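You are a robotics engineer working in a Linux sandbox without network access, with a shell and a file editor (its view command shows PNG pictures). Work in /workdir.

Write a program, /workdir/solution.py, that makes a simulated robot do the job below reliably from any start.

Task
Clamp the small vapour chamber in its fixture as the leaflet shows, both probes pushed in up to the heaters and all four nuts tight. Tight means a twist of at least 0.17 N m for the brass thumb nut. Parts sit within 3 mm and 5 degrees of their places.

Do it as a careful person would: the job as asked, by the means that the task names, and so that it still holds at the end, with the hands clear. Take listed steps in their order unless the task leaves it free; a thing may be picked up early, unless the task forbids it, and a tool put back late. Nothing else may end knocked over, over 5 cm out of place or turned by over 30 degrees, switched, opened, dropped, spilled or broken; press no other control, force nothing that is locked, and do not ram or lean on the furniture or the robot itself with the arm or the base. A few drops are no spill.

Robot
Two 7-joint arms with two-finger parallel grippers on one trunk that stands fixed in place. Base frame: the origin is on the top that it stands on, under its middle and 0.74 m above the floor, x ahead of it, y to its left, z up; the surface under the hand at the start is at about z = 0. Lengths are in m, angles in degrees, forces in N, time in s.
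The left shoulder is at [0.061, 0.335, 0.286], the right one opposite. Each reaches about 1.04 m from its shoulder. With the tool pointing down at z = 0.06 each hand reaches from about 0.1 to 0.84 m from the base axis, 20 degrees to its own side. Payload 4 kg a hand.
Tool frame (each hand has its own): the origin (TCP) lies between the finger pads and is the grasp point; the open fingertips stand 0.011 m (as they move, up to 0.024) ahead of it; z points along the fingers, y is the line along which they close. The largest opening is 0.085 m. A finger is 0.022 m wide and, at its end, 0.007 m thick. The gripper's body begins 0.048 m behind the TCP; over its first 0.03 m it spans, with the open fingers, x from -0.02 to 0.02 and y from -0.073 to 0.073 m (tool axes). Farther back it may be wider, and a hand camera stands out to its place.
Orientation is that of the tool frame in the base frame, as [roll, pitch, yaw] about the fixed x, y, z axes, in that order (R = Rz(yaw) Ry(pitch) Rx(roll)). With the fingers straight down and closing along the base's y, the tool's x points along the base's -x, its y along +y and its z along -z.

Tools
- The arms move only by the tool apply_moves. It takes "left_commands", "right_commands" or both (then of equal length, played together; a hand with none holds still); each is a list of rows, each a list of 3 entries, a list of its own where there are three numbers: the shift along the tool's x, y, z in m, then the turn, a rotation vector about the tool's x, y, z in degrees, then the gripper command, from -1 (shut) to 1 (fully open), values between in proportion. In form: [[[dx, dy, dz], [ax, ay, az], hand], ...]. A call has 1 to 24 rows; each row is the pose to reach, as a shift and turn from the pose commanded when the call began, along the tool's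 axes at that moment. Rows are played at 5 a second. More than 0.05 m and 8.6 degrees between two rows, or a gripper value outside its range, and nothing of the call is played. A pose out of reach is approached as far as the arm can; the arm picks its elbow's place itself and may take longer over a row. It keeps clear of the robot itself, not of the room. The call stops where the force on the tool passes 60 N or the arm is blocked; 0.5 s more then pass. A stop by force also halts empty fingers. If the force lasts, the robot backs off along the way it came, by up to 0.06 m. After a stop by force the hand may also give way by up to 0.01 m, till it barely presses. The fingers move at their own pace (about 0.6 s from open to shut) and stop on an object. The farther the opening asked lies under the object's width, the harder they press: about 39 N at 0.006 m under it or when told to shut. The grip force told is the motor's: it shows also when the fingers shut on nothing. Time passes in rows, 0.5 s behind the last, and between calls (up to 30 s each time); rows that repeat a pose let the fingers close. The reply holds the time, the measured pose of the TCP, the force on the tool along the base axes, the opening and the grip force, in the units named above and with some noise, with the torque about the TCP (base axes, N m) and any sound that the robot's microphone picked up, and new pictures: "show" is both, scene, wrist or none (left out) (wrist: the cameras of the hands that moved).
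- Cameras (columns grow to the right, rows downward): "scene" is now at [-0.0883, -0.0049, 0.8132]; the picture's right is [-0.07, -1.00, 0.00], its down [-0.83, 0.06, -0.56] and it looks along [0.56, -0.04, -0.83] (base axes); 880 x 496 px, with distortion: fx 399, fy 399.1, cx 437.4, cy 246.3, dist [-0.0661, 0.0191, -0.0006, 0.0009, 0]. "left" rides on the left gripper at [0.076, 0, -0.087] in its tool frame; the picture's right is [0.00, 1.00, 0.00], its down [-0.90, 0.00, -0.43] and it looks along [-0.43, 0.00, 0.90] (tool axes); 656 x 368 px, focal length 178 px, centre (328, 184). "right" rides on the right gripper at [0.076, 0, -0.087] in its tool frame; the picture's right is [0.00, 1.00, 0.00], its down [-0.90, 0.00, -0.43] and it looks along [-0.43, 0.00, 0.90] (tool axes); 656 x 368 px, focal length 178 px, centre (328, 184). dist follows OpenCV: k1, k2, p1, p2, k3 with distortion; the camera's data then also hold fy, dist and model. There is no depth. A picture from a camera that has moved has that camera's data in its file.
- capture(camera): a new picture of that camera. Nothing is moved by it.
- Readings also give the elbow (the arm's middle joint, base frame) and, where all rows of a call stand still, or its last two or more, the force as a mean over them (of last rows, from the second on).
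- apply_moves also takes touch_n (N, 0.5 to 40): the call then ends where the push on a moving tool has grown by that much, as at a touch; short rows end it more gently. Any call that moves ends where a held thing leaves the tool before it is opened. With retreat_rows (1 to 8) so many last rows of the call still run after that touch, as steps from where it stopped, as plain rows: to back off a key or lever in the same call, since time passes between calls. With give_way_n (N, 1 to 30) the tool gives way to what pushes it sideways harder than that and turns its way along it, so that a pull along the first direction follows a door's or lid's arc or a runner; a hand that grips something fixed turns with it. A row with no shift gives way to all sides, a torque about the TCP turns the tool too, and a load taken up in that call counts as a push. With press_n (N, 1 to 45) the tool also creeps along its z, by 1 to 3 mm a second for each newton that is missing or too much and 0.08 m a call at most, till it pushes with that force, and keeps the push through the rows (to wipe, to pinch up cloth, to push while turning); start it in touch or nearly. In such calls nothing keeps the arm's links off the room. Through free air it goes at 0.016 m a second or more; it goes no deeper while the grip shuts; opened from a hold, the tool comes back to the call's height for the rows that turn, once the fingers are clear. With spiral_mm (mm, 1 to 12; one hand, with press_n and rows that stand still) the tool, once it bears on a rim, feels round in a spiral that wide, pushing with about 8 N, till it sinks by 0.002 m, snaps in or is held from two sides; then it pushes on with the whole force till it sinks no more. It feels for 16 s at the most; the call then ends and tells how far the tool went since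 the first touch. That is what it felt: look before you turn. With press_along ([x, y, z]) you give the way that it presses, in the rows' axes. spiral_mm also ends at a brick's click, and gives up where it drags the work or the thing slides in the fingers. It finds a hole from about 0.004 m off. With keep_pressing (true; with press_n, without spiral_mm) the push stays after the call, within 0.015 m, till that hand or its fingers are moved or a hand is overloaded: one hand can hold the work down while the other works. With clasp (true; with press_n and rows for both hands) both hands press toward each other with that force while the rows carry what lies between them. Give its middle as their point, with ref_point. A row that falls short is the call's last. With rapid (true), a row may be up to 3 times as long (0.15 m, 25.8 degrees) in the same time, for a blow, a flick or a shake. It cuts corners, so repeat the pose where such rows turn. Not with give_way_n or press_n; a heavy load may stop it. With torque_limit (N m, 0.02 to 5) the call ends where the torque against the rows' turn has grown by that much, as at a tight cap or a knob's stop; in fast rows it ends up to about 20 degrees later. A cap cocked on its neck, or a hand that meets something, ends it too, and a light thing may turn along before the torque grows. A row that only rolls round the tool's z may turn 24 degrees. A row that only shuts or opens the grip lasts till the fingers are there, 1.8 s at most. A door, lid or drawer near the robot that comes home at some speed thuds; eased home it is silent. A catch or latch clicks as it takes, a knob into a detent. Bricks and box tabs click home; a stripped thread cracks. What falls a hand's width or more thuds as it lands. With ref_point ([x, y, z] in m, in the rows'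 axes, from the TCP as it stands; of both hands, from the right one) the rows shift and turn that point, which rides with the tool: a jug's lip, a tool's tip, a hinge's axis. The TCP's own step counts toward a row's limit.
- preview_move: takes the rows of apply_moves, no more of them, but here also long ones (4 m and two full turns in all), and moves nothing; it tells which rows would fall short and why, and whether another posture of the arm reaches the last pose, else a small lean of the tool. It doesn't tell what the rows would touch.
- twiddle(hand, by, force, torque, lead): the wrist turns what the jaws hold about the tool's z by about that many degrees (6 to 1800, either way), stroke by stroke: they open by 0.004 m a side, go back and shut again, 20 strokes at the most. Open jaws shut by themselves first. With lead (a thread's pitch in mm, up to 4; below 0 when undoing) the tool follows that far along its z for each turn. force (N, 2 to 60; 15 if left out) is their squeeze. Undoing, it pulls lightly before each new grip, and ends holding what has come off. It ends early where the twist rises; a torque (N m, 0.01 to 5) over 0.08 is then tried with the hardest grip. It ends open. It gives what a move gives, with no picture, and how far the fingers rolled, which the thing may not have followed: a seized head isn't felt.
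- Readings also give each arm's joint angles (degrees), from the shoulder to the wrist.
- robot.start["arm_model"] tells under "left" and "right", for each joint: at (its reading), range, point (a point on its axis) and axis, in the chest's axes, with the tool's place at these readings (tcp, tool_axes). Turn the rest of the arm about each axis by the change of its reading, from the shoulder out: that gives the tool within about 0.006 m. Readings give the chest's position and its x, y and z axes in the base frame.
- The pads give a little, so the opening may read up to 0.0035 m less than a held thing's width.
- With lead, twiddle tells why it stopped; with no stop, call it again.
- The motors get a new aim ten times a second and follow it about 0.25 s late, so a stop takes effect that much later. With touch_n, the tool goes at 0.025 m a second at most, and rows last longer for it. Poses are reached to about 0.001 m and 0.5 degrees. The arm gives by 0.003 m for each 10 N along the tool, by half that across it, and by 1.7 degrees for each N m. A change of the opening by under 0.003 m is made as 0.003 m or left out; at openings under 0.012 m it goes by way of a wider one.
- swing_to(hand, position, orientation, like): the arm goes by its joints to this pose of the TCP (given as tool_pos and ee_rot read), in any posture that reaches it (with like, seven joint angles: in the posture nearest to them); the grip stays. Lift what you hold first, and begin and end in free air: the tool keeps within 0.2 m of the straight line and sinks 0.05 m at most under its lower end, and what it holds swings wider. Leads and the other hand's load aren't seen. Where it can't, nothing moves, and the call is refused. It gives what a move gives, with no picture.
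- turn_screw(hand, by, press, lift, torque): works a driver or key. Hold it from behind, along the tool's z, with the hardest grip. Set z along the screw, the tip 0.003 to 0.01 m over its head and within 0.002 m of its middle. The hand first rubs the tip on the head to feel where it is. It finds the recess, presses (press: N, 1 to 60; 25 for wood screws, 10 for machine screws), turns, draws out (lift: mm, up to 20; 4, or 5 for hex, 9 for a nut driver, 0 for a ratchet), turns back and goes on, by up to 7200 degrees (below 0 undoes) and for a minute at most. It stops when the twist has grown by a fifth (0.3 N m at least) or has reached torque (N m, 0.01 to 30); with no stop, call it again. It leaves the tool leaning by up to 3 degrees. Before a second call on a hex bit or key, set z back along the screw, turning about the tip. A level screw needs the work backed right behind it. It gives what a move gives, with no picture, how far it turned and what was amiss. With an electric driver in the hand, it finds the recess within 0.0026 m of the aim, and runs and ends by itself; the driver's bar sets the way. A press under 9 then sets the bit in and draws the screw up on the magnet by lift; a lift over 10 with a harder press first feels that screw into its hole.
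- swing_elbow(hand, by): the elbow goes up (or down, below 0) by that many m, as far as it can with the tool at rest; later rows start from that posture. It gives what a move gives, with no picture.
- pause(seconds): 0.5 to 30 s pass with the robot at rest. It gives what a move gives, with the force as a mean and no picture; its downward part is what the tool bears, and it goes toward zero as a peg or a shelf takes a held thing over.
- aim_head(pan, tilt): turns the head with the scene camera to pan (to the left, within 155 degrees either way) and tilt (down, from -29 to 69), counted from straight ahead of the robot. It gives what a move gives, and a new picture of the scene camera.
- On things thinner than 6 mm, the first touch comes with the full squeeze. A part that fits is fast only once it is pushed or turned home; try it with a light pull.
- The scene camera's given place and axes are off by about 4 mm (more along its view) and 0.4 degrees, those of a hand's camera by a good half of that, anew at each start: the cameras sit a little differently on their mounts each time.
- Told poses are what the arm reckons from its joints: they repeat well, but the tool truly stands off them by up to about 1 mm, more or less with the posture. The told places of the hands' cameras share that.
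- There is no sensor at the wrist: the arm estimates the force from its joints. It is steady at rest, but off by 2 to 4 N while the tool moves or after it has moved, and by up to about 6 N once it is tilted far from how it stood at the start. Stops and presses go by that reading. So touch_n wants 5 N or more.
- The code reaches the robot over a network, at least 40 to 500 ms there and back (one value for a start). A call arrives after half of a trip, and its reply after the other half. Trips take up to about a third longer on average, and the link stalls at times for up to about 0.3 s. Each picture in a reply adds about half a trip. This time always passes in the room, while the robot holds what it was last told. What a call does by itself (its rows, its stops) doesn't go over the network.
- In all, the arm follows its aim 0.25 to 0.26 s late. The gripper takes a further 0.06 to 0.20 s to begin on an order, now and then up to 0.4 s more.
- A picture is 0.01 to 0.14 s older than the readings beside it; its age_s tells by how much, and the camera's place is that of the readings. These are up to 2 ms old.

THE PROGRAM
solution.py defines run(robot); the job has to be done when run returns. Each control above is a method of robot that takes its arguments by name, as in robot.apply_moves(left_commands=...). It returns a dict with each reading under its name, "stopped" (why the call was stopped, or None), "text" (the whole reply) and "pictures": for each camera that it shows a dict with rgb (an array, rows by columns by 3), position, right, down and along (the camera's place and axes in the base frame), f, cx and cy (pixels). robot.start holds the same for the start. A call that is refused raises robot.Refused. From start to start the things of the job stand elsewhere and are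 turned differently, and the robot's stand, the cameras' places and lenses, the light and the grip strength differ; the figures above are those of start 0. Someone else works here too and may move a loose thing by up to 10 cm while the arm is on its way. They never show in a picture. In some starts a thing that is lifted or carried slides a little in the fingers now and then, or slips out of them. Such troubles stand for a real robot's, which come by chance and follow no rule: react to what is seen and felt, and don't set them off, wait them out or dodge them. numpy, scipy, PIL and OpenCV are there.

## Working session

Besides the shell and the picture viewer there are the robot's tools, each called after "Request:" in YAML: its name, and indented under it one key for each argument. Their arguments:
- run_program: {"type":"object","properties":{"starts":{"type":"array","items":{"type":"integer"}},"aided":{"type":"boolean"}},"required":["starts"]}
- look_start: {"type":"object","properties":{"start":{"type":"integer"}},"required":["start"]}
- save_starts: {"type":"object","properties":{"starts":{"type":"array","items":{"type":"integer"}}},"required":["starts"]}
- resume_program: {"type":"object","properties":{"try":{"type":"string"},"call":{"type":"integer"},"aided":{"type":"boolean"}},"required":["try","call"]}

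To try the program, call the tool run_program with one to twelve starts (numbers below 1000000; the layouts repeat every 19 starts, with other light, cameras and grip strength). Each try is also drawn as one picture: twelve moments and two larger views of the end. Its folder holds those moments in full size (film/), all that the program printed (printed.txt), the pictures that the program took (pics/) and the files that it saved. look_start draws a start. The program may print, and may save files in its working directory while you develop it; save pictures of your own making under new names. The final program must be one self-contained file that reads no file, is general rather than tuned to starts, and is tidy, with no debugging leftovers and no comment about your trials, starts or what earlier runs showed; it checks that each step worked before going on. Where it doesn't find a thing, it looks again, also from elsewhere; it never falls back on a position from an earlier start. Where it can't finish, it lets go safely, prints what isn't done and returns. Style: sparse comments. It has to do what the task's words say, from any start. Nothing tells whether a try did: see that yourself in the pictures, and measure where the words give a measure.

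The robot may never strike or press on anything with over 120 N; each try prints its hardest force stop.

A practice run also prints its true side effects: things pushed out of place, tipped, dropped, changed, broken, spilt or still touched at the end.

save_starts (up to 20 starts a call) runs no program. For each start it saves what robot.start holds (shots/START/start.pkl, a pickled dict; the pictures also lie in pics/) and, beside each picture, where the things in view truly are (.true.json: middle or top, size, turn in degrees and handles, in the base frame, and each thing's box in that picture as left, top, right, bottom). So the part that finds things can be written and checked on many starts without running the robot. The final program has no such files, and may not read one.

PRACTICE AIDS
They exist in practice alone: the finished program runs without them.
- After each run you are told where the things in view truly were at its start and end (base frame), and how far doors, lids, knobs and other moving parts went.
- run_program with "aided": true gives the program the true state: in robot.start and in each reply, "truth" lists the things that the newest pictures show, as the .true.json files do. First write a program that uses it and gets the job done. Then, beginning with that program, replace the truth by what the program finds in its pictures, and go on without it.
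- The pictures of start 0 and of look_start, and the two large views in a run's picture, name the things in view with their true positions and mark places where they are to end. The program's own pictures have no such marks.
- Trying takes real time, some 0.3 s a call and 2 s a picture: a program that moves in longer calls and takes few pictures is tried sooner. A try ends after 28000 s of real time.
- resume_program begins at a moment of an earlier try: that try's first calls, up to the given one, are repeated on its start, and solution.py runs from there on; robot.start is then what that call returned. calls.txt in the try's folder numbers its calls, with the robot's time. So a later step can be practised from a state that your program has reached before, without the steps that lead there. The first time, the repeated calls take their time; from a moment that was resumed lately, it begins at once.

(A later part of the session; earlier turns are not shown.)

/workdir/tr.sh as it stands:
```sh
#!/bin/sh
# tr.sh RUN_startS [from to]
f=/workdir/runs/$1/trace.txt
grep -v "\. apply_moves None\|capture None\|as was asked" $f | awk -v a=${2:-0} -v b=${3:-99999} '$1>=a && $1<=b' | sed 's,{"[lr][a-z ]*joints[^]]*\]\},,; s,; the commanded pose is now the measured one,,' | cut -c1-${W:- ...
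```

Request:
run_program:
  starts: [712,713,714,715,716,717,718,719,720,721,722,723]

```text
start 712: the program ran to its end; ended at 4063 s after 2531 calls; force stops 0; side effects: none; picture: runs/044_start712/film.png
truly, at the start (base frame, m): heater cradle middle [0.9, 0.09, 0.009], turned 70.0 degrees; copper heater middle [0.724, -0.187, 0.012], turned -160.0 degrees; thermocouple probe middle [0.338, 0.128, 0.008], turned 18.0 degrees; copper heater middle [0.676, 0.107, 0.012], turned 100.0 degrees; thermocouple probe middle [0.058, -0.125, 0.008], turned 85.0 degrees; small vapour chamber middle [0.683, -0.005, 0.002], turned 150.0 degrees; flanged heat sink middle [0.833, -0.114, 0.016], turned 65.0 degrees; spacer sleeve middle [0.562, -0.16, 0.013], turned -123.0 degrees; spacer sleeve middle [0.171, -0.053, 0.013], turned -153.0 degrees; spacer sleeve middle [0.256, -0.067, 0.013], turned -178.0 degrees; spacer sleeve middle [0.128, -0.062, 0.013], turned 114.0 degrees; brass thumb nut middle [0.228, -0.116, 0.009], turned -96.0 degrees; brass thumb nut middle [0.43, 0.166, 0.009], turned -68.0 degrees; brass thumb nut middle [0.372, -0.068, 0.009], turned 101.0 degrees; brass thumb nut middle [0.391, 0.034, 0.009], turned -78.0 degrees; test stack leaflet middle [0.474, -0.304, 0.133], turned 177.0 degrees
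truly, at the end (base frame, m): heater cradle middle [0.51, -0.07, 0.021], turned 0.0 degrees; copper heater middle [0.531, -0.071, 0.03], turned -180.0 degrees; thermocouple probe middle [0.53, -0.021, 0.02], turned -180.0 degrees; copper heater middle [0.49, -0.071, 0.03], turned 90.0 degrees; thermocouple probe middle [0.493, -0.018, 0.02], turned 175.0 degrees; small vapour chamber middle [0.467, -0.009, 0.025], turned 166.0 degrees; flanged heat sink middle [0.833, -0.114, 0.016], turned 65.0 degrees; spacer sleeve middle [0.562, -0.16, 0.013], turned -123.0 degrees; spacer sleeve middle [0.171, -0.053, 0.013], turned -153.0 degrees; spacer sleeve middle [0.256, -0.067, 0.013], turned -178.0 degrees; spacer sleeve middle [0.128, -0.062, 0.013], turned 114.0 degrees; brass thumb nut middle [0.228, -0.116, 0.009], turned -96.0 degrees; brass thumb nut middle [0.43, 0.166, 0.009], turned -68.0 degrees; brass thumb nut middle [0.372, -0.068, 0.009], turned 101.0 degrees; brass thumb nut middle [0.391, 0.034, 0.009], turned -78.0 degrees; wiring chart middle [0.51, -0.561, 0.133], turned 0.0 degrees
Trying again: the part has slipped out of the fingers.
Trying again: the fingers closed to 36 mm on the chamber.
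Trying again: the part has slipped out of the fingers.
Trying again: no chamber is to be found.
Trying again: no chamber is to be found.
Trying again: no chamber is to be found.
Trying again: no chamber is to be found.
Not finished, since the chamber does not get into its seat. Not done: chamber, heat sink, sleeve 1, sleeve 2, sleeve 3, sleeve 4, nut 1, nut 2, nut 3, nut 4.

start 713: the program ran to its end; ended at 2550 s after 616 calls; force stops 0; side effects: none; picture: runs/044_start713/film.png
truly, at the start (base frame, m): heater cradle middle [0.28, 0.326, 0.009], turned 166.0 degrees; copper heater middle [0.289, 0.162, 0.012], turned 28.0 degrees; thermocouple probe middle [0.42, 0.065, 0.008], turned 88.0 degrees; copper heater middle [0.138, 0.219, 0.012], turned -59.0 degrees; thermocouple probe middle [0.176, 0.05, 0.008], turned 168.0 degrees; small vapour chamber middle [0.354, 0.184, 0.011], turned -81.0 degrees; flanged heat sink middle [0.43, 0.341, 0.016], turned 11.0 degrees; spacer sleeve middle [0.465, -0.028, 0.013], turned -130.0 degrees; spacer sleeve middle [0.248, -0.358, 0.013], turned 69.0 degrees; spacer sleeve middle [0.445, -0.334, 0.013], turned -114.0 degrees; spacer sleeve middle [0.315, -0.218, 0.013], turned -177.0 degrees; brass thumb nut middle [0.479, -0.121, 0.009], turned 35.0 degrees; brass thumb nut middle [0.237, -0.126, 0.009], turned -69.0 degrees; brass thumb nut middle [0.401, -0.175, 0.009], turned 157.0 degrees; brass thumb nut middle [0.328, -0.27, 0.009], turned -117.0 degrees; test stack leaflet middle [0.611, -0.003, 0.133], turned -90.0 degrees
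truly, at the end (base frame, m): heater cradle middle [0.37, -0.04, 0.021], turned 90.0 degrees; thermocouple probe middle [0.321, -0.06, 0.02], turned -90.0 degrees; thermocouple probe middle [0.321, -0.02, 0.02], turned -90.0 degrees; flanged heat sink middle [0.371, -0.041, 0.061], turned -90.0 degrees; spacer sleeve middle [0.342, 0.022, 0.066], turned -55.0 degrees; spacer sleeve middle [0.342, -0.101, 0.066], turned 158.0 degrees; spacer sleeve middle [0.398, 0.022, 0.066], turned -69.0 degrees; spacer sleeve middle [0.398, -0.102, 0.066], turned -178.0 degrees; brass thumb nut middle [0.398, 0.022, 0.088], turned 63.0 degrees; brass thumb nut middle [0.342, 0.022, 0.088], turned 129.0 degrees; brass thumb nut middle [0.398, -0.102, 0.088], turned 127.0 degrees; brass thumb nut middle [0.342, -0.102, 0.088], turned -100.0 degrees
The stack is built and clamped.

start 714: the program ran to its end; ended at 1665 s after 658 calls; force stops 0; side effects: none; picture: runs/044_start714/film.png
truly, at the start (base frame, m): heater cradle middle [0.247, 0.201, 0.009], turned -150.0 degrees; copper heater middle [0.088, 0.077, 0.012], turned 49.0 degrees; thermocouple probe middle [0.162, 0.079, 0.008], turned 112.0 degrees; copper heater middle [0.347, 0.402, 0.012], turned 48.0 degrees; thermocouple probe middle [0.212, -0.106, 0.008], turned 115.0 degrees; small vapour chamber middle [0.359, 0.218, 0.012], turned -91.0 degrees; flanged heat sink middle [0.565, 0.358, 0.016], turned -36.0 degrees; spacer sleeve middle [0.331, -0.256, 0.013], turned 64.0 degrees; spacer sleeve middle [0.369, -0.338, 0.013], turned 150.0 degrees; spacer sleeve middle [0.46, -0.457, 0.013], turned 66.0 degrees; spacer sleeve middle [0.294, -0.286, 0.013], turned -128.0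 degrees; brass thumb nut middle [0.339, -0.177, 0.009], turned -92.0 degrees; brass thumb nut middle [0.244, -0.202, 0.009], turned 180.0 degrees; brass thumb nut middle [0.168, -0.004, 0.009], turned -63.0 degrees; brass thumb nut middle [0.241, -0.263, 0.009], turned 117.0 degrees; test stack leaflet middle [0.544, -0.019, 0.133], turned -94.0 degrees
truly, at the end (base frame, m): heater cradle middle [0.37, 0.01, 0.021], turned -90.0 degrees; thermocouple probe middle [0.321, 0.03, 0.02], turned -91.0 degrees; thermocouple probe middle [0.321, -0.01, 0.02], turned -90.0 degrees; flanged heat sink middle [0.37, 0.009, 0.061], turned -90.0 degrees; spacer sleeve middle [0.342, 0.071, 0.066], turned 109.0 degrees; spacer sleeve middle [0.398, 0.072, 0.066], turned -163.0 degrees; spacer sleeve middle [0.342, -0.052, 0.066], turned 126.0 degrees; spacer sleeve middle [0.397, -0.052, 0.066], turned -38.0 degrees; brass thumb nut middle [0.398, -0.052, 0.088], turned -88.0 degrees; brass thumb nut middle [0.398, 0.072, 0.088], turned -169.0 degrees; brass thumb nut middle [0.342, 0.072, 0.088], turned -99.0 degrees; brass thumb nut middle [0.342, -0.052, 0.088], turned 132.0 degrees
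Trying again: the part has slipped out of the fingers.
Trying again: the part has slipped out of the fingers.
Trying again: the part has slipped out of the fingers.
The stack is built and clamped.

start 715: the program ran to its end; ended at 1765 s after 681 calls; force stops 0; side effects: none; picture: runs/044_start715/film.png
truly, at the start (base frame, m): heater cradle middle [0.714, 0.251, 0.009], turned -123.0 degrees; copper heater middle [0.646, 0.076, 0.012], turned -121.0 degrees; thermocouple probe middle [0.284, 0.092, 0.008], turned -178.0 degrees; copper heater middle [0.574, -0.173, 0.012], turned 67.0 degrees; thermocouple probe middle [0.113, -0.056, 0.008], turned -155.0 degrees; small vapour chamber middle [0.63, -0.02, 0.002], turned -178.0 degrees; flanged heat sink middle [0.788, -0.151, 0.016], turned -170.0 degrees; spacer sleeve middle [0.098, 0.017, 0.013], turned 50.0 degrees; spacer sleeve middle [0.071, -0.145, 0.013], turned -146.0 degrees; spacer sleeve middle [0.236, -0.04, 0.013], turned 158.0 degrees; spacer sleeve middle [0.232, 0.077, 0.013], turned 40.0 degrees; brass thumb nut middle [0.399, 0.092, 0.009], turned -121.0 degrees; brass thumb nut middle [0.293, 0.209, 0.009], turned -1.0 degrees; brass thumb nut middle [0.169, -0.059, 0.009], turned -13.0 degrees; brass thumb nut middle [0.169, -0.169, 0.009], turned -86.0 degrees; test stack leaflet middle [0.415, -0.32, 0.133], turned -179.0 degrees
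truly, at the end (base frame, m): heater cradle middle [0.41, -0.07, 0.021], turned -180.0 degrees; thermocouple probe middle [0.431, -0.021, 0.02], turned -180.0 degrees; thermocouple probe middle [0.391, -0.021, 0.02], turned -180.0 degrees; flanged heat sink middle [0.411, -0.069, 0.061], turned 180.0 degrees; spacer sleeve middle [0.348, -0.041, 0.066], turned 50.0 degrees; spacer sleeve middle [0.471, -0.098, 0.066], turned 155.0 degrees; spacer sleeve middle [0.472, -0.042, 0.066], turned 128.0 degrees; spacer sleeve middle [0.348, -0.098, 0.066], turned 11.0 degrees; brass thumb nut middle [0.472, -0.042, 0.088], turned -144.0 degrees; brass thumb nut middle [0.348, -0.042, 0.088], turned -53.0 degrees; brass thumb nut middle [0.348, -0.098, 0.088], turned -62.0 degrees; brass thumb nut middle [0.472, -0.098, 0.088], turned -77.0 degrees; wiring chart middle [0.41, -0.561, 0.133], turned 0.0 degrees; test stack leaflet middle [0.415, -0.32, 0.133], turned -179.0 degrees
The stack is built and clamped.

start 716: the program ran to its end; ended at 2010 s after 776 calls; force stops 0; side effects: none; picture: runs/044_start716/film.png
truly, at the start (base frame, m): heater cradle middle [0.326, -0.081, 0.009], turned -150.0 degrees; copper heater middle [0.115, 0.161, 0.012], turned 18.0 degrees; thermocouple probe middle [0.632, 0.057, 0.008], turned 10.0 degrees; copper heater middle [0.379, 0.151, 0.012], turned 89.0 degrees; thermocouple probe middle [0.693, -0.094, 0.008], turned 134.0 degrees; small vapour chamber middle [0.265, 0.05, 0.01], turned 5.0 degrees; flanged heat sink middle [0.175, -0.175, 0.016], turned -122.0 degrees; spacer sleeve middle [0.799, 0.137, 0.013], turned 61.0 degrees; spacer sleeve middle [0.655, -0.021, 0.013], turned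 -80.0 degrees; spacer sleeve middle [0.534, 0.163, 0.013], turned -95.0 degrees; spacer sleeve middle [0.451, -0.186, 0.013], turned -116.0 degrees; brass thumb nut middle [0.459, 0.174, 0.009], turned 109.0 degrees; brass thumb nut middle [0.799, 0.003, 0.009], turned 68.0 degrees; brass thumb nut middle [0.822, 0.286, 0.009], turned 10.0 degrees; brass thumb nut middle [0.857, -0.125, 0.009], turned -34.0 degrees; test stack leaflet middle [0.433, 0.319, 0.133], turned 0.0 degrees
truly, at the end (base frame, m): heater cradle middle [0.49, 0.07, 0.021], turned -180.0 degrees; thermocouple probe middle [0.47, 0.02, 0.02], turned 0.0 degrees; thermocouple probe middle [0.511, 0.021, 0.02], turned 0.0 degrees; flanged heat sink middle [0.491, 0.069, 0.061], turned 0.0 degrees; spacer sleeve middle [0.551, 0.042, 0.066], turned 70.0 degrees; spacer sleeve middle [0.552, 0.097, 0.066], turned -78.0 degrees; spacer sleeve middle [0.428, 0.042, 0.066], turned -141.0 degrees; spacer sleeve middle [0.428, 0.098, 0.066], turned -105.0 degrees; brass thumb nut middle [0.428, 0.042, 0.088], turned 75.0 degrees; brass thumb nut middle [0.552, 0.098, 0.088], turned 60.0 degrees; brass thumb nut middle [0.428, 0.098, 0.088], turned -111.0 degrees; brass thumb nut middle [0.552, 0.042, 0.088], turned -34.0 degrees; wiring chart middle [0.49, 0.561, 0.133], turned 180.0 degrees; test stack leaflet middle [0.433, 0.319, 0.133], turned 0.0 degrees
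The stack is built and clamped.

start 717: the program ran to its end; ended at 2477 s after 628 calls; force stops 0; side effects: none; picture: runs/044_start717/film.png
truly, at the start (base frame, m): heater cradle middle [0.178, 0.163, 0.009], turned -177.0 degrees; copper heater middle [0.269, 0.471, 0.012], turned 93.0 degrees; thermocouple probe middle [0.269, -0.185, 0.008], turned 57.0 degrees; copper heater middle [0.44, 0.298, 0.012], turned 18.0 degrees; thermocouple probe middle [0.197, -0.08, 0.008], turned 174.0 degrees; small vapour chamber middle [0.326, 0.293, 0.002], turned -97.0 degrees; flanged heat sink middle [0.499, 0.471, 0.016], turned -118.0 degrees; spacer sleeve middle [0.451, 0.106, 0.013], turned -154.0 degrees; spacer sleeve middle [0.316, 0.202, 0.013], turned 34.0 degrees; spacer sleeve middle [0.366, -0.196, 0.013], turned -10.0 degrees; spacer sleeve middle [0.342, -0.138, 0.013], turned -127.0 degrees; brass thumb nut middle [0.463, -0.263, 0.009], turned 149.0 degrees; brass thumb nut middle [0.432, -0.123, 0.009], turned 124.0 degrees; brass thumb nut middle [0.49, -0.349, 0.009], turned -58.0 degrees; brass thumb nut middle [0.331, -0.302, 0.009], turned 95.0 degrees; test stack leaflet middle [0.62, 0.075, 0.133], turned -89.0 degrees
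truly, at the end (base frame, m): heater cradle middle [0.37, 0.06, 0.021], turned 90.0 degrees; thermocouple probe middle [0.321, 0.041, 0.02], turned -90.0 degrees; thermocouple probe middle [0.321, 0.08, 0.02], turned -90.0 degrees; flanged heat sink middle [0.37, 0.059, 0.061], turned 90.0 degrees; spacer sleeve middle [0.398, 0.123, 0.066], turned 114.0 degrees; spacer sleeve middle [0.342, 0.122, 0.066], turned 3.0 degrees; spacer sleeve middle [0.342, -0.002, 0.066], turned 20.0 degrees; spacer sleeve middle [0.398, -0.002, 0.066], turned -127.0 degrees; brass thumb nut middle [0.398, -0.002, 0.088], turned 163.0 degrees; brass thumb nut middle [0.342, 0.122, 0.088], turned 135.0 degrees; brass thumb nut middle [0.342, -0.002, 0.088], turned -23.0 degrees; brass thumb nut middle [0.398, 0.122, 0.088], turned 122.0 degrees
Trying again: the fingers closed to 0 mm on the heater.
The stack is built and clamped.

start 718: the program ran to its end; ended at 2151 s after 763 calls; force stops 0; side effects: none; picture: runs/044_start718/film.png
truly, at the start (base frame, m): heater cradle middle [0.055, 0.181, 0.009], turned 7.0 degrees; copper heater middle [0.136, 0.119, 0.012], turned 111.0 degrees; thermocouple probe middle [0.132, 0.07, 0.008], turned 103.0 degrees; copper heater middle [0.225, 0.174, 0.012], turned 67.0 degrees; thermocouple probe middle [0.578, -0.278, 0.008], turned -101.0 degrees; small vapour chamber middle [0.407, 0.187, 0.01], turned -89.0 degrees; flanged heat sink middle [0.594, 0.322, 0.016], turned 157.0 degrees; spacer sleeve middle [0.398, -0.36, 0.013], turned 84.0 degrees; spacer sleeve middle [0.193, -0.22, 0.013], turned -114.0 degrees; spacer sleeve middle [0.407, -0.107, 0.013], turned -52.0 degrees; spacer sleeve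 middle [0.23, -0.333, 0.013], turned -69.0 degrees; brass thumb nut middle [0.115, -0.15, 0.009], turned 36.0 degrees; brass thumb nut middle [0.435, -0.287, 0.009], turned 60.0 degrees; brass thumb nut middle [0.309, -0.113, 0.009], turned 2.0 degrees; brass thumb nut middle [0.305, -0.237, 0.009], turned -134.0 degrees; test stack leaflet middle [0.564, 0.014, 0.133], turned -90.0 degrees
truly, at the end (base frame, m): heater cradle middle [0.37, 0.01, 0.021], turned -90.0 degrees; thermocouple probe middle [0.321, 0.029, 0.02], turned -90.0 degrees; thermocouple probe middle [0.321, -0.011, 0.02], turned -90.0 degrees; flanged heat sink middle [0.37, 0.009, 0.061], turned 90.0 degrees; spacer sleeve middle [0.342, -0.052, 0.066], turned 128.0 degrees; spacer sleeve middle [0.398, -0.052, 0.066], turned -69.0 degrees; spacer sleeve middle [0.342, 0.072, 0.066], turned -52.0 degrees; spacer sleeve middle [0.398, 0.072, 0.066], turned -69.0 degrees; brass thumb nut middle [0.342, -0.052, 0.088], turned 50.0 degrees; brass thumb nut middle [0.398, 0.072, 0.088], turned 88.0 degrees; brass thumb nut middle [0.342, 0.072, 0.088], turned 17.0 degrees; brass thumb nut middle [0.398, -0.052, 0.088], turned -132.0 degrees
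Trying again: the fingers closed to 37 mm on the chamber.
Trying again: the part has slipped out of the fingers.
Trying again: the sleeve 2 does not go in.
The stack is built and clamped.

start 719: the program ran to its end; ended at 1707 s after 550 calls; force stops 0; side effects: none; picture: runs/044_start719/film.png
truly, at the start (base frame, m): heater cradle middle [0.187, 0.034, 0.009], turned 102.0 degrees; copper heater middle [0.259, 0.315, 0.012], turned -100.0 degrees; thermocouple probe middle [0.351, -0.198, 0.008], turned 175.0 degrees; copper heater middle [0.325, 0.235, 0.012], turned 79.0 degrees; thermocouple probe middle [0.193, -0.207, 0.008], turned 160.0 degrees; small vapour chamber middle [0.447, 0.193, 0.002], turned -112.0 degrees; flanged heat sink middle [0.526, 0.387, 0.016], turned 84.0 degrees; spacer sleeve middle [0.468, -0.171, 0.013], turned -18.0 degrees; spacer sleeve middle [0.483, 0.111, 0.013], turned -55.0 degrees; spacer sleeve middle [0.381, -0.343, 0.013], turned -87.0 degrees; spacer sleeve middle [0.313, -0.427, 0.013], turned -168.0 degrees; brass thumb nut middle [0.404, -0.128, 0.009], turned 151.0 degrees; brass thumb nut middle [0.472, -0.025, 0.009], turned -94.0 degrees; brass thumb nut middle [0.286, -0.34, 0.009], turned 151.0 degrees; brass thumb nut middle [0.378, -0.292, 0.009], turned 148.0 degrees; test stack leaflet middle [0.614, 0.01, 0.133], turned -90.0 degrees
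truly, at the end (base frame, m): heater cradle middle [0.37, 0.01, 0.021], turned 90.0 degrees; thermocouple probe middle [0.321, 0.031, 0.02], turned -90.0 degrees; thermocouple probe middle [0.321, -0.01, 0.02], turned -90.0 degrees; flanged heat sink middle [0.369, 0.01, 0.061], turned 90.0 degrees; spacer sleeve middle [0.398, -0.052, 0.066], turned -3.0 degrees; spacer sleeve middle [0.342, 0.073, 0.066], turned -69.0 degrees; spacer sleeve middle [0.398, 0.072, 0.066], turned -87.0 degrees; spacer sleeve middle [0.342, -0.052, 0.066], turned -109.0 degrees; brass thumb nut middle [0.398, -0.052, 0.088], turned 153.0 degrees; brass thumb nut middle [0.342, 0.072, 0.088], turned -96.0 degrees; brass thumb nut middle [0.342, -0.052, 0.088], turned 152.0 degrees; brass thumb nut middle [0.398, 0.072, 0.088], turned 177.0 degrees
The stack is built and clamped.

start 720: the program ran to its end; ended at 1547 s after 535 calls; force stops 0; side effects: none; picture: runs/044_start720/film.png
truly, at the start (base frame, m): heater cradle middle [0.133, -0.054, 0.009], turned 81.0 degrees; copper heater middle [0.254, 0.059, 0.012], turned 42.0 degrees; thermocouple probe middle [0.304, -0.225, 0.008], turned -91.0 degrees; copper heater middle [0.248, 0.004, 0.012], turned -25.0 degrees; thermocouple probe middle [0.365, -0.52, 0.008], turned -66.0 degrees; small vapour chamber middle [0.439, 0.075, 0.002], turned -116.0 degrees; flanged heat sink middle [0.541, 0.293, 0.016], turned -135.0 degrees; spacer sleeve middle [0.437, -0.319, 0.013], turned -27.0 degrees; spacer sleeve middle [0.459, -0.41, 0.013], turned -167.0 degrees; spacer sleeve middle [0.355, -0.355, 0.013], turned -8.0 degrees; spacer sleeve middle [0.256, -0.36, 0.013], turned 180.0 degrees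; brass thumb nut middle [0.452, -0.081, 0.009], turned -160.0 degrees; brass thumb nut middle [0.234, -0.137, 0.009], turned -139.0 degrees; brass thumb nut middle [0.226, -0.29, 0.009], turned -19.0 degrees; brass thumb nut middle [0.403, -0.242, 0.009], turned -48.0 degrees; test stack leaflet middle [0.605, -0.065, 0.133], turned -89.0 degrees
truly, at the end (base frame, m): heater cradle middle [0.37, -0.09, 0.021], turned 90.0 degrees; thermocouple probe middle [0.321, -0.069, 0.02], turned -91.0 degrees; thermocouple probe middle [0.321, -0.11, 0.02], turned -90.0 degrees; flanged heat sink middle [0.37, -0.09, 0.061], turned 90.0 degrees; spacer sleeve middle [0.342, -0.028, 0.066], turned 19.0 degrees; spacer sleeve middle [0.343, -0.152, 0.066], turned -120.0 degrees; spacer sleeve middle [0.398, -0.152, 0.066], turned 22.0 degrees; spacer sleeve middle [0.398, -0.028, 0.066], turned -90.0 degrees; brass thumb nut middle [0.342, -0.028, 0.088], turned -180.0 degrees; brass thumb nut middle [0.398, -0.028, 0.088], turned -157.0 degrees; brass thumb nut middle [0.342, -0.152, 0.088], turned 10.0 degrees; brass thumb nut middle [0.398, -0.152, 0.088], turned -65.0 degrees
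The stack is built and clamped.

start 721: the program ran to its end; ended at 1782 s after 714 calls; force stops 0; side effects: none; picture: runs/044_start721/film.png
truly, at the start (base frame, m): heater cradle middle [0.214, 0.047, 0.009], turned -6.0 degrees; copper heater middle [0.469, 0.188, 0.012], turned 62.0 degrees; thermocouple probe middle [0.536, -0.33, 0.008], turned -109.0 degrees; copper heater middle [0.464, 0.046, 0.012], turned 79.0 degrees; thermocouple probe middle [0.456, -0.155, 0.008], turned 131.0 degrees; small vapour chamber middle [0.394, 0.14, 0.015], turned -103.0 degrees; flanged heat sink middle [0.392, 0.297, 0.016], turned 177.0 degrees; spacer sleeve middle [0.477, -0.07, 0.013], turned -140.0 degrees; spacer sleeve middle [0.365, -0.357, 0.013], turned 92.0 degrees; spacer sleeve middle [0.274, -0.234, 0.013], turned 38.0 degrees; spacer sleeve middle [0.247, -0.32, 0.013], turned -50.0 degrees; brass thumb nut middle [0.359, -0.503, 0.009], turned -156.0 degrees; brass thumb nut middle [0.211, -0.254, 0.009], turned -42.0 degrees; brass thumb nut middle [0.32, -0.556, 0.009], turned 119.0 degrees; brass thumb nut middle [0.171, -0.398, 0.009], turned 6.0 degrees; test stack leaflet middle [0.609, -0.052, 0.133], turned -89.0 degrees
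truly, at the end (base frame, m): heater cradle middle [0.371, -0.09, 0.021], turned -90.0 degrees; thermocouple probe middle [0.321, -0.109, 0.02], turned -90.0 degrees; thermocouple probe middle [0.321, -0.07, 0.02], turned -90.0 degrees; flanged heat sink middle [0.37, -0.09, 0.061], turned 90.0 degrees; spacer sleeve middle [0.342, -0.028, 0.066], turned -140.0 degrees; spacer sleeve middle [0.342, -0.152, 0.066], turned 120.0 degrees; spacer sleeve middle [0.398, -0.152, 0.066], turned 53.0 degrees; spacer sleeve middle [0.398, -0.027, 0.066], turned -41.0 degrees; brass thumb nut middle [0.398, -0.028, 0.088], turned -116.0 degrees; brass thumb nut middle [0.342, -0.028, 0.088], turned -33.0 degrees; brass thumb nut middle [0.342, -0.152, 0.088], turned 178.0 degrees; brass thumb nut middle [0.398, -0.152, 0.088], turned -25.0 degrees
Trying again: the part has slipped out of the fingers.
Trying again: the fingers closed to 0 mm on the probe.
Trying again: the part has slipped out of the fingers.
Trying again: the part has slipped out of the fingers.
The stack is built and clamped.

start 722: the program ran to its end; ended at 2370 s after 763 calls; force stops 0; side effects: none; picture: runs/044_start722/film.png
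truly, at the start (base frame, m): heater cradle middle [0.624, 0.157, 0.009], turned -161.0 degrees; copper heater middle [0.693, -0.185, 0.012], turned 174.0 degrees; thermocouple probe middle [0.349, 0.038, 0.008], turned 49.0 degrees; copper heater middle [0.925, -0.048, 0.012], turned 72.0 degrees; thermocouple probe middle [0.192, -0.032, 0.008], turned -65.0 degrees; small vapour chamber middle [0.683, 0.009, 0.002], turned -152.0 degrees; flanged heat sink middle [0.788, -0.274, 0.016], turned -72.0 degrees; spacer sleeve middle [0.214, 0.123, 0.013], turned -36.0 degrees; spacer sleeve middle [0.211, 0.048, 0.013], turned -14.0 degrees; spacer sleeve middle [0.521, 0.115, 0.013], turned -80.0 degrees; spacer sleeve middle [0.395, 0.148, 0.013], turned -21.0 degrees; brass thumb nut middle [0.162, -0.209, 0.009], turned 17.0 degrees; brass thumb nut middle [0.146, -0.107, 0.009], turned 130.0 degrees; brass thumb nut middle [0.231, -0.131, 0.009], turned -53.0 degrees; brass thumb nut middle [0.291, -0.108, 0.009], turned -14.0 degrees; test stack leaflet middle [0.42, -0.272, 0.133], turned 180.0 degrees
truly, at the end (base frame, m): thermocouple probe middle [0.53, -0.021, 0.02], turned 180.0 degrees; thermocouple probe middle [0.49, -0.021, 0.02], turned -180.0 degrees; flanged heat sink middle [0.511, -0.069, 0.061], turned 0.0 degrees; spacer sleeve middle [0.447, -0.042, 0.066], turned -67.0 degrees; spacer sleeve middle [0.572, -0.098, 0.066], turned -61.0 degrees; spacer sleeve middle [0.572, -0.042, 0.066], turned -96.0 degrees; spacer sleeve middle [0.448, -0.097, 0.066], turned -52.0 degrees; brass thumb nut middle [0.448, -0.042, 0.088], turned 2.0 degrees; brass thumb nut middle [0.572, -0.098, 0.088], turned 150.0 degrees; brass thumb nut middle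 [0.448, -0.098, 0.088], turned -82.0 degrees; brass thumb nut middle [0.572, -0.042, 0.088], turned -44.0 degrees; wiring chart middle [0.51, -0.561, 0.133], turned 0.0 degrees; test stack leaflet middle [0.42, -0.272, 0.133], turned 180.0 degrees
The stack is built and clamped.

start 723: the program ran to its end; ended at 2362 s after 685 calls; force stops 0; side effects: none; picture: runs/044_start723/film.png
truly, at the start (base frame, m): heater cradle middle [0.729, 0.073, 0.009], turned 151.0 degrees; copper heater middle [0.552, 0.145, 0.012], turned 167.0 degrees; thermocouple probe middle [0.103, -0.103, 0.008], turned 53.0 degrees; copper heater middle [0.594, 0.097, 0.012], turned 172.0 degrees; thermocouple probe middle [0.338, 0.168, 0.008], turned -141.0 degrees; small vapour chamber middle [0.744, -0.017, 0.002], turned 170.0 degrees; flanged heat sink middle [0.866, -0.177, 0.016], turned -165.0 degrees; spacer sleeve middle [0.425, 0.151, 0.013], turned -55.0 degrees; spacer sleeve middle [0.18, -0.262, 0.013], turned 103.0 degrees; spacer sleeve middle [0.465, 0.079, 0.013], turned -25.0 degrees; spacer sleeve middle [0.388, -0.139, 0.013], turned 25.0 degrees; brass thumb nut middle [0.175, -0.191, 0.009], turned -107.0 degrees; brass thumb nut middle [0.524, -0.175, 0.009], turned -121.0 degrees; brass thumb nut middle [0.219, -0.073, 0.009], turned 109.0 degrees; brass thumb nut middle [0.342, -0.159, 0.009], turned -80.0 degrees; test stack leaflet middle [0.522, -0.317, 0.133], turned -180.0 degrees
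truly, at the end (base frame, m): heater cradle middle [0.51, -0.07, 0.021], turned 180.0 degrees; thermocouple probe middle [0.491, -0.021, 0.02], turned 180.0 degrees; thermocouple probe middle [0.531, -0.021, 0.02], turned -180.0 degrees; flanged heat sink middle [0.51, -0.071, 0.061], turned -180.0 degrees; spacer sleeve middle [0.572, -0.098, 0.066], turned -85.0 degrees; spacer sleeve middle [0.447, -0.042, 0.066], turned 70.0 degrees; spacer sleeve middle [0.572, -0.042, 0.066], turned -25.0 degrees; spacer sleeve middle [0.448, -0.098, 0.066], turned 12.0 degrees; brass thumb nut middle [0.448, -0.042, 0.088], turned -93.0 degrees; brass thumb nut middle [0.572, -0.042, 0.088], turned -143.0 degrees; brass thumb nut middle [0.572, -0.098, 0.088], turned 61.0 degrees; brass thumb nut middle [0.448, -0.098, 0.088], turned -94.0 degrees; wiring chart middle [0.51, -0.561, 0.133], turned 0.0 degrees; test stack leaflet middle [0.522, -0.317, 0.133], turned -180.0 degrees
The stack is built and clamped.
```

```bash
cd /workdir; W=170 ./tr.sh 044_start712 200 900 | grep -v "glance\|aim_head" | head -70; ls runs/044_start712/film
```

```text
 207  340.6 insert heater 1 [-1.  -0.3  0.2 -0.2 -0.1 -0.1] 
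 211  345.7 plan <R c5.8 heater[601.4  71.4  12. ] y44 t0 s0.88 p1.0 w20 t0,0 heater 2> 
 225  362.5 take w20.0 held [-0.2  0.   0.3  0.   0.   0. ] j[37. 65.  2. 46. -2. 69.  8.] 
 237  377.9 insert heater 2 [-0.  -0.3  0.2 -0.1 -0.1 -0.3] 
 241  382.4 plan <L c6.3 probe[345.1 104.    8. ] y-252 t0 s0.95 p1.3 w16 t0,0 probe 1> 
 254  403.2 take w16.0 held [-0.3  0.   0.   0.   0.   0. ] j[ 38.  36.  -0. 122.   0.  22.  34.] 
 263  419.3 insert probe 1 [-1.  -0.1  0.   0.1  0.2  0.1] 
 267  424.2 plan <L c10.8 probe[  83.4 -128.7    8. ] y-184 t0 s0.95 p1.6 w16 t12,12 probe 2> 
 280  445.8 take w16.0 held [ 0.4 -0.   0.1  0.  -0.  -0. ] j[ 59.  49. -31. 100.  18.  39.  89.] 
 288  460.6 insert probe 2 [-0.4  0.3  0.  -0.3  0.5  0.1] 
 292  465.4 plan <R c6.3 chamber[687.4  -6.9   2.2] y-210 t0 s0.80 p1.1 w50 t0,0 chamber> 
 308  492.0   . apply_moves stopped in row 2 (right hand): the held thing left the tool {} [0.6892, -0.008, 0.0264] [1.4, -0.1, -0.3] [-0.09, 0.04, -0.08] 0.0364
 308  492.0 TROUBLE in take the fingers closed to 36 mm on the chamber
 308  492.0 PRINT Trying again: the fingers closed to 36 mm on the chamber.
 325  511.1 study chamber [689.   -7.8   7.2] F[-73. 178.   3.]t1 s0.87 TRUTH  cpu4
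 325  511.1 plan <L c7.6 chamber[690.4  -0.2   3.3] y-212 t1 s0.72 p1.3S w50 t1,0 chamber> 
 341  539.3 take w50.0 held [-0.3  0.   0.5  0.   0.   0. ] j[ 30.  75.  10.  27. -10.  79.   5.] 
 350  552.5 feel [ 1.   0.4 -8.   0.2  0.7  0. ] F[0.0, 1.1, 1.9] 
 359  563.3 feel [ 1.5  0.  -5.6  0.2  0.6  0. ] F[0.7, 0.9, 0.8] 
 359  563.3 insert chamber [-0.5 -0.   2.6 -0.2  0.6 -0. ] 
 369  575.8 feel [ 0.4  0.9 -7.9 -0.   0.1  0. ] F[-0.5, 1.2, 1.8] 
 370  577.5 press chamber False ('l', np.float64(2.9), [-0.5, 1.2, 1.8]) is_home
 379  585.2 study chamber [510.2 -70.3  43.6] F[ 0. -4. 43.]t4 s0.80 TRUTH  cpu4
 379  585.2 plan <L c6.1 chamber[513.2 -70.8  43.8] y-180 t4 s0.80 p1.0S w50 t4,0 via[509.5 102.7   2.6]y-180t0> 
 388  604.7 take w50.4 held [-0.1  0.   0.2  0.   0.   0. ] j[ 50.  52.  15.  73. -12.  54. -34.] 
 392  614.0 feel [ 0.1  0.3 -5.4  0.  -0.  -0.1] F[-0.9, 1.2, 1.4] 
 404  626.0 study chamber [509.5 102.7   2.6] F[-172.   -7.    2.]t0 s0.91 TRUTH  cpu3
 404  626.0 set_down . cpu6
 418  647.4 feel [ 0.   0.2 -4.4 -0.1 -0.2  0.1] F[-0.6, 1.6, 2.5] 
 419  649.3 press heater 2 True ('l', np.float64(-0.6), [-0.6, 1.6, 2.5]) audit
 424  657.0 feel [ 0.8  0.4 -4.4 -0.1  0.1  0. ] F[-1.0, 2.2, 6.4] 
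 425  658.9 press heater 1 True ('l', np.float64(-0.6), [-1.0, 2.2, 6.4]) audit
 425  658.9 audit  -> None 
 425  658.9 plan <L c3.6 chamber[509.5 103.9   2.6] y-180 t0 s0.82 p1.0S w50 t0,0 chamber> 
 434  669.9 take w50.0 held [-0.1  0.   1.1  0.   0.   0. ] j[ 33.  47.  10.  95. -11.  40. -17.] 
 436  674.9   . apply_moves stopped in row 13 (left hand): the held thing left the tool {} [0.5097, -0.0594, 0.1162] [0.7, 1.8, 0.4] [-0.26, 0.17, 0.05] 0.0364
 436  674.9 TROUBLE in go the part has slipped out of the fingers
 436  674.9 PRINT Trying again: the part has slipped out of the fingers.
 448  687.3 study chamber [509.9 -59.4  98.2] F[-61. -43.  25.]t164 s0.27 TRUTH  cpu12
 448  687.3 plan NONE chamber[473.1 -11.2  27.1] y-13 t16 s0.27 p1.0S 
 457  711.5 study chamber [473.1 -11.2  27.1] F[-61. -43.  26.]t164 s0.35 TRUTH  cpu12
 457  711.5 plan NONE chamber[473.4 -11.3  27.9] y-12 t16 s0.35 p1.0S 
 466  735.2 study chamber [473.4 -11.3  27.9] F[-61. -43.  25.]t164 s0.35 TRUTH  cpu12
 469  752.9 follow chamber[473.1 -11.   27.4] y-13 t16 s0.35 p1.0S -> None 
 475  758.8 follow chamber[473.1 -11.   27.4] y-13 t16 s0.35 p1.0S -> None 
 484  775.6 follow chamber[473.1 -11.   27.4] y-13 t16 s0.35 p1.0S -> None 
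 496  795.3 follow chamber[473.1 -11.   27.4] y-13 t16 s0.35 p1.0S -> None 
 509  818.5 follow chamber[473.1 -11.   27.4] y-13 t16 s0.35 p1.0S -> None 
 521  839.1 follow chamber[473.1 -11.   27.4] y-13 t16 s0.35 p1.0S -> None 
 541  863.8 follow chamber[473.1 -11.   27.4] y-13 t16 s0.35 p1.0S -> None 
 560  886.7 follow chamber[473.1 -11.   27.4] y-13 t16 s0.35 p1.0S -> None 
 569  898.6 follow chamber[473.1 -11.   27.4] y-13 t16 s0.35 p1.0S -> None 
 580  918.7 follow chamber[473.1 -11.   27.4] y-13 t16 s0.35 p1.0S -> None 
 586  925.4 follow chamber[473.1 -11.   27.4] y-13 t16 s0.35 p1.0S -> None 
 600  944.5 follow chamber[473.1 -11.   27.4] y-13 t16 s0.35 p1.0S -> None 
 613  956.0 study chamber [510.1 -47.3   0.3] F[-60. -44.  25.]t164 s0.32 TRUTH  cpu12
 618  974.0 follow chamber[471.5 -11.6  27.6] y-13 t16 s0.32 p1.0S -> None 
 642 1006.1 study chamber [839.4 131.    0.3] F[-405.  238.   71.]t0 s0.00 TRUTH  cpu4
 649 1017.6 follow chamber[471.5 -11.6  27.6] y-13 t16 s0.32 p1.0S -> None 
 669 1039.6 study chamber [ 840.6 -169.     0.3] NONE TRUTH  
 675 1047.5 follow chamber[471.5 -11.6  27.6] y-13 t16 s0.32 p1.0S -> None 
 686 1060.7 study chamber [179.4 128.4   0.3] F[-298. -485.   91.]t0 s0.00 TRUTH  cpu8
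 692 1076.8 follow chamber[471.5 -11.6  27.6] y-13 t16 s0.32 p1.0S -> None 
 707 1099.5 study chamber [ 180.6 -171.6    0.3] F[ 168. -234.   67.]t58 s0.02 TRUTH  cpu10
 710 1115.2 follow chamber[471.5 -11.6  27.6] y-13 t16 s0.32 p1.0S -> None 
 719 1126.7 study chamber [509.4 129.7   0.3] F[-58. -30.  29.]t164 s0.28 TRUTH  cpu10
 728 1146.1 study chamber [473.6 -10.8  27.9] F[-61. -44.  25.]t165 s0.43 TRUTH  cpu4
 731 1157.3 follow chamber[473.  -10.9  27.3] y-13 t15 s0.43 p1.0S -> None 
 749 1181.1 study chamber [ 510.6 -170.3    0.3] F[-60. -44.  25.]t164 s0.33 TRUTH  cpu11
 764 1208.3 study chamber [471.6 -11.   27.8] F[-60. -45.  26.]t165 s0.27 TRUTH  cpu12
00_0s.png
01_180s.png
02_668s.png
03_919s.png
04_1507s.png
05_2003s.png
06_2351s.png
07_2880s.png
08_3278s.png
09_3579s.png
10_3640s.png
11_4063s.png
```

```bash
cd /workdir && cat src/b_wstudy.py; cat tmp/st.py; cat tmp/crop.py
```

```text
# ---------------------------------------------------------------- parts that have fallen

# What known things look like; a shiny one may show any colour.
LOOKS = ("mat", "shiny", "red", "yellow", "pale", "black")


def widened(mask, size=5):
    return cv2.dilate(mask.astype(np.uint8), np.ones((size, size), np.uint8)) > 0


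def relative(channel, where):
    """A channel of a picture over its mean in the nearby pixels of a region."""
    where = where.astype(np.float32)
    return channel * cv2.blur(where, (61, 61)) / (cv2.blur(channel * where, (61, 61)) + 1e-6)


def blot(kind, view, boxes, looks):
    """A map of a view: above 0 where it shows what may be an unknown part of this kind, below 0 where it does not."""
    colours, labels = view.colours, view.cover(boxes, [LOOKS.index(look) for look in looks])
    near = {look: widened(labels == n) for n, look in enumerate(LOOKS)}
    known = np.any([near[look] & colours[look] for look in LOOKS[2:]], 0) | (labels > 0) & (colours["black"] | colours["red"])
    own = colours[COLOUR[kind]] & ~(known & colours["red"] & (kind != "cradle"))
    own = cv2.morphologyEx(own.astype(np.uint8), cv2.MORPH_OPEN, np.ones((2, 2), np.uint8))
    own = cv2.morphologyEx(own, cv2.MORPH_CLOSE, np.ones((5, 5), np.uint8))
    if kind != "sink":
        cv2.drawContours(own, cv2.findContours(own * ~known, cv2.RETR_EXTERNAL, cv2.CHAIN_APPROX_SIMPLE)[0], -1, 1, -1)
    doubtful = near["shiny"] | near.get(COLOUR[kind], False) | widened(view.cover(view.screens))
    picture = np.select([colours["mat"] & (own == 0), doubtful, own > 0, known], [-1.5, 0, 1, -1], 0.7 if kind in (*SHINY, "sleeve") else 0.2)
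    if kind == "sleeve":
        # Its side takes on the green of the mat, on the grey plate only its brightness tells, and wide sheens are not it.
        plate = colours["pale"] & near["pale"] & ~near["shiny"]
        picture[widened(~widened(picture < 1, 29), 45) & (picture == 1)] = 0
        picture[colours["mat"] & near["mat"] & (relative(view.depth, colours["mat"]) < 0.65)] = 0.5
        picture[widened(~widened(~plate | (relative(view.value, plate) < 1.15), 3), 3)] = 1
    return picture


def block(centre, reach, count):
    """A lattice of points in space."""
    ticks = [np.linspace(c - r, c + r, n) for c, r, n in zip(centre, np.broadcast_to(reach, 3), np.broadcast_to(count, 3))]
    return np.stack(np.meshgrid(*ticks, indexing="ij"), -1)


def votes(points, views, blots):
    """What the blot of each view says of points in space, and whether it sees them."""
    flat, shape = points.reshape(-1, 3), (len(views), *points.shape[:-1])
    seen = np.array([view.sees(flat) for view in views]).reshape(shape)
    return np.array([b[view.at(flat)] for view, b in zip(views, blots)]).reshape(shape) * seen, seen


def likely_spots(kind, spot, views, blots, ground):
    """The places near a spot on which the blots of the views meet, the likeliest first."""
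    half = SHAPES[kind].half
    points = block((spot[0], spot[1], 54), (180, 180, 52), (91, 91, 27))
    said, seen = votes(points, views, blots)
    mass = np.clip(said.sum(0) / np.maximum(seen.sum(0), 2) - 0.4, 0, 0.5)
    mass *= points[..., 2] < ground(points[:, :, :1]) + 1.5 * norm(half)
    mass = ndimage.gaussian_filter(mass, half.mean() / 7, mode="constant") / (1 + (norm((points - spot)[..., :2], axis=-1) / 150) ** 2)
    while mass.max() > 0.015:
        centre = points.reshape(-1, 3)[mass.argmax()]
        mass[norm(points - centre, axis=-1) < norm(half) + 8] = 0
        yield centre


@functools.cache
def facets(kind):
    """Points on the faces of a part, and for each the outward area that it stands for."""
    ticks = (-0.88, -0.33, 0.33, 0.88)
    if SYMMETRY[kind]:
        unit = [(np.roll((s, a, b), k), np.roll(s * X, k) / 4) for k in range(3) for s in (1, -1) for a in ticks for b in ticks]
    else:
        unit = [((*r * out, s), s * Z / 8) for out in circle(1, 12) for r in (0.5, 0.9) for s in (1, -1)]
        unit += [((*out, z), np.r_[out, 0] / 4) for out in circle(1, 12) for z in ticks]
    points, areas = np.array(unit).transpose(1, 0, 2)
    boxes = SHAPES[kind].boxes[:1 + (kind in ("sink", "nut"))]
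    return (np.concatenate([apply(b, points) for b in boxes]),
            np.concatenate([areas * np.linalg.det(b) / np.diag(b)[:3] for b in boxes]))


def distinct(kind, poses):
    """The poses that are not turned much like an earlier one."""
    kept = []
    for pose in poses:
        if all(norm(turn_between(nearest_twin(kind, pose, other), other)) > 12 for other in kept):
            kept.append(pose)
            yield pose


def lookalikes(part):
    """The poses in which a part has about the same outline."""
    turns = [moved(np.eye(4), turn=turn) for turn in Rotation.create_group("O").as_rotvec(degrees=True)]
    half = part.shape.half
    return distinct(part.kind, [part.pose @ turn for turn in turns if np.allclose(np.abs(apply(turn, half)), half, atol=2)])


def outline_poses(kind, centre, views, blots):
    """Poses near a point in which a part's outline best fills its blots: some for each of its stances, and some at any tilt."""
    half, count = SHAPES[kind].half, 45
    reach = 1.3 * norm(half) + 12
    grid = block(centre, reach, count)
    fields = [ndimage.gaussian_filter(said - 2.0 * (grid[..., 2] < -4), 0.5) for said in votes(grid, views, blots)[0]]
    points, areas = facets(kind)

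    def worth(turns, spots):
        turns, total = turns.as_matrix(), 0
        cells = (np.einsum("nij,kj->ink", turns, points) + (spots - centre + reach).T[..., None]) * (count - 1) / (2 * reach)
        for view, field in zip(views, fields):
            facing = np.einsum("nij,ni->nj", turns, view.eye - spots) @ areas.T - (points * areas).sum(1)
            front = facing > 0
            facing[front] *= ndimage.map_coordinates(field, cells[:, front], order=1, cval=-1.5)
            total += (facing * front).sum(1) / norm(view.eye - spots, axis=1)
        return total

    rng = np.random.default_rng(0)
    groups = [(Rotation.from_euler("xz", [(roll, a) for a in range(0, 360, 6)], degrees=True), Z, 5) for roll in STANCES[kind]]
    for turns, axes, wanted in groups + [(Rotation.random(400, rng), 1, 20)]:
        spots = centre + rng.normal(0, 2, (len(turns), 3))
        best = worth(turns, spots)
        for n, spread in enumerate(np.geomspace(1, 0.05, 110)):
            if n == 45:
                keep = np.argsort(-best)[:120]
                turns, spots, best = turns[keep], spots[keep], best[keep]
            new_turns = Rotation.from_rotvec(rng.normal(0, 0.25 * spread, spots.shape) * axes) * turns
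            new_spots = spots + rng.normal(0, 0.15 * half.max() * spread, spots.shape)
            scores = worth(new_turns, new_spots)
            better = scores > best
            turns[better], spots[better], best[better] = new_turns[better], new_spots[better], scores[better]
        poses = (moved(frame(*spots[n]), turn=turns[n].as_rotvec(degrees=True)) for n in np.argsort(-best))
        yield from itertools.islice(distinct(kind, poses), wanted)


def rating(kind, pose, views, blots):
    """How well several views agree with a part in about that pose that fills its blots."""
    total, (points, areas) = 0.0, facets(kind)
    for view, b in zip(views, blots):
        near = fit(SHAPES[kind], pose, [view], (0.5, 0.5, 0, 0, 0, 0), 1.5)
        inner = apply(near, 0.9 * points)
        weights = np.maximum(((apply(inv(near), view.eye) - points) * areas).sum(1), 0) * view.sees(inner) + 1e-9
        beyond = np.average(b[view.at(inner)] < 0, weights=weights)
        apart = (b[surroundings(kind, near, view)] < 0.3).mean() ** (1 + (kind == "sink"))
        edged = min(1.0, 2 * support(SHAPES[kind], near, view)) if kind == "sleeve" else 1.0
        total += likeness(kind, near, view) * (1 - beyond) * apart * edged
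    return total / max(1.8, sum(np.sqrt(shown(kind, pose, view)) for view in views))


def examined(kind, pose, views, blots, things):
    """A part fitted to the views from that pose, and rated. One that lies flat on one of the things is the likelier."""
    pose, square = righted(kind, pose), resting(kind, pose)
    for reach in np.arange(3, SHAPES[kind].half.max() / 6 + 3, 4)[::-1]:
        pose = fit(SHAPES[kind], pose, views, (4, 4, 4, 12 * (not square), 12 * (not square), 12), reach)
    score, inside = rating(kind, pose, views, blots), np.abs(inv(things) @ pose[:, 3])[:, :3] < 1
    heights = pose[2, 3] - rest_height(kind, pose) - corners(things[inside[:, :2].all(1)])[..., 2].max(1)
    lift = min(heights, key=abs, default=np.inf)
    if square and abs(lift) < 3.5:
        pose = moved(pose, -lift * Z)
    else:
        score *= 0.85 if gap(pose @ SHAPES[kind].boxes, things) < 4 and heights.max(initial=-9) > -4 else 0.5
        pose = at_height(pose, max(pose[2, 3], rest_height(kind, pose))) if square else pose
    buried = gap(pose[None] @ np.diag([0.1, 0.1, 0.1, 1]), things) < -4
    return Part(kind, pose, score * (not buried), studied=True)


def study(kind, spot, views, blots, seats, things, ground):
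    """Finds a part near a spot, however it lies, from several views.

    seats are poses that it may have slid into, things what it may lie on; ground tells how high those reach.
    """
    seated = [fit(SHAPES[kind], pose, views, (0.7, 0.7, 1, 1, 1, 1), 2) for pose in seats]
    parts = [Part(kind, pose, rating(kind, pose, views, blots), studied=True) for pose in seated]
    parts = [part for part in parts if part.score > 0.4]
    for centre in itertools.islice(likely_spots(kind, spot, views, blots, ground), 4):
        parts += [examined(kind, pose, views, blots, things) for pose in outline_poses(kind, centre, views, blots)]
        best = max(parts, key=lambda part: part.score)
        parts += [examined(kind, pose, views, blots, things) for pose in lookalikes(best)]
        if best.score > 0.4:
            break
    return max(parts, key=lambda part: part.score * (0.8 if kind == "sink" and part.pose[2, 2] < 0 else 1), default=None)
"""re-run study on logged locate views: st.py RUN[:n,n] ..."""
import sys; sys.path.insert(0,"/workdir")
from dv import *
import time
def bench_of(e):
    b=Bench(e['fixture'],e['leaflet'],[(0,0),(61,335),(61,-335)]); b.done=[s for s in STEPS if s.name in e['done']]; b.loose=[Part(*x) for x in e['loose']]; return b
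def cases(run):
    L=logs(run); out=[]
    for line in open(f'/workdir/runs/{run}/trace.txt'):
        w=line.split()
        if len(w)>3 and w[2]=='study':
            import re
            n=int(w[0]); es=[e for e in L if (out[-1][0] if out else 0)<e['n']<=n][-3:]; es=[e for e in es if 'locate' in e['tag']]
            out.append([n,es,w[3].split('[')[0],np.array(re.findall(r'-?[\d.]+',line.split('[')[1].split(']')[0]),float)])
    return [c for c in out if c[2] in NEEDED and c[1] and all(e['file'] for e in c[1])]
def truth_of(es,kind,b):
    T={}
    for e in es:
        for n,P,t in truths(e):
            if n==kind: T[tuple(P[:3,3].round(-1))]=(P,t)
    return [(P,t) for P,t in T.values() if not any(s.kind==kind and norm(b.seat(s)[:3,3]-P[:3,3])<4 for s in b.done) and not any(p.kind==kind and p.score>.55 and p.on_mat and distance(p.pose,P)<6 for p in b.loose)]
def true_tilt(P): return np.degrees(np.arccos(np.clip(P[2,2],-1,1)))
def centre(part):
    return apply(part.pose,dict(probe=(25,0,0),chamber=(7,0,0),sink=(0,0,12)).get(part.kind,(0,0,0)))
if __name__=='__main__':
  ims=[]
  for a in sys.argv[1:]:
    run,_,ns=a.partition(':')
    for n,es,kind,spot in cases(run):
        if ns and str(n) not in ns.split(','): continue
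        b=bench_of(es[-1]); vs=[view(e) for e in es]; t0=time.time(); p=b.study(kind,spot,vs)
        T=truth_of(es,kind,b); T.sort(key=lambda x:norm(np.array(x[1]['centre'])*1e3-(p.spot if p else spot)))
        msg=f'{run} {n} {kind} '+(f's{p.score:.2f} F{apply(inv(b.fixture),p.spot).round()} tilt{true_tilt(p.pose):.0f}' if p else 'NONE')
        bad=True
        if T:
            t=T[0][1]; c=np.array(t['centre'])*1e3; msg+=f" | true F{apply(inv(b.fixture),c).round()} tilt{t['tilt']}"
            if p:
                dt=abs(true_tilt(p.pose)-t['tilt']); dt=min(dt,abs(180-true_tilt(p.pose)-t['tilt'])) if kind=='sleeve' else dt*(kind!='probe')
                msg+=f' err{norm(centre(p)-c):.1f}'; bad=norm(centre(p)-c)>3 or dt>8 or p.score<.3
        print(msg,f'{time.time()-t0:.0f}s','BAD'*bool(bad),flush=True)
        if ns:
            c=c if T else p.spot if p else spot; R=int(max(45,1.4*norm(SHAPES[kind].half)))
            ims+=[cv2.resize(show(v,c,R,max(1,220//R),[v.edges(p.shape,p.pose)[0]] if p else []),(400,400)) for v in vs]+[np.zeros((400,400,3),np.uint8)]*(3-len(vs))
  if ims: save(ims,3)
import sys; sys.path.insert(0,'/workdir')
from dv import *
run=sys.argv[1]; c=np.array([float(x) for x in sys.argv[2].split(',')]); R=int(sys.argv[3]); ims=[]
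for n in sys.argv[4:]:
    f=glob.glob(f'/workdir/runs/{run}/pics/{int(n):03d}_*.png')[0]
    v=View(picture(f)); v.rgb=picture(f)['rgb']
    d=norm(v.pose[:3,3]-c); r=int(R*178/d); s=max(1,int(round(210/r)))
    im=cv2.resize(show(v,c,r,s,gamma=0.8),(420,420)); cv2.putText(im,n,(5,20),0,0.7,(0,255,255),2); ims.append(im)
save(ims,3)
```

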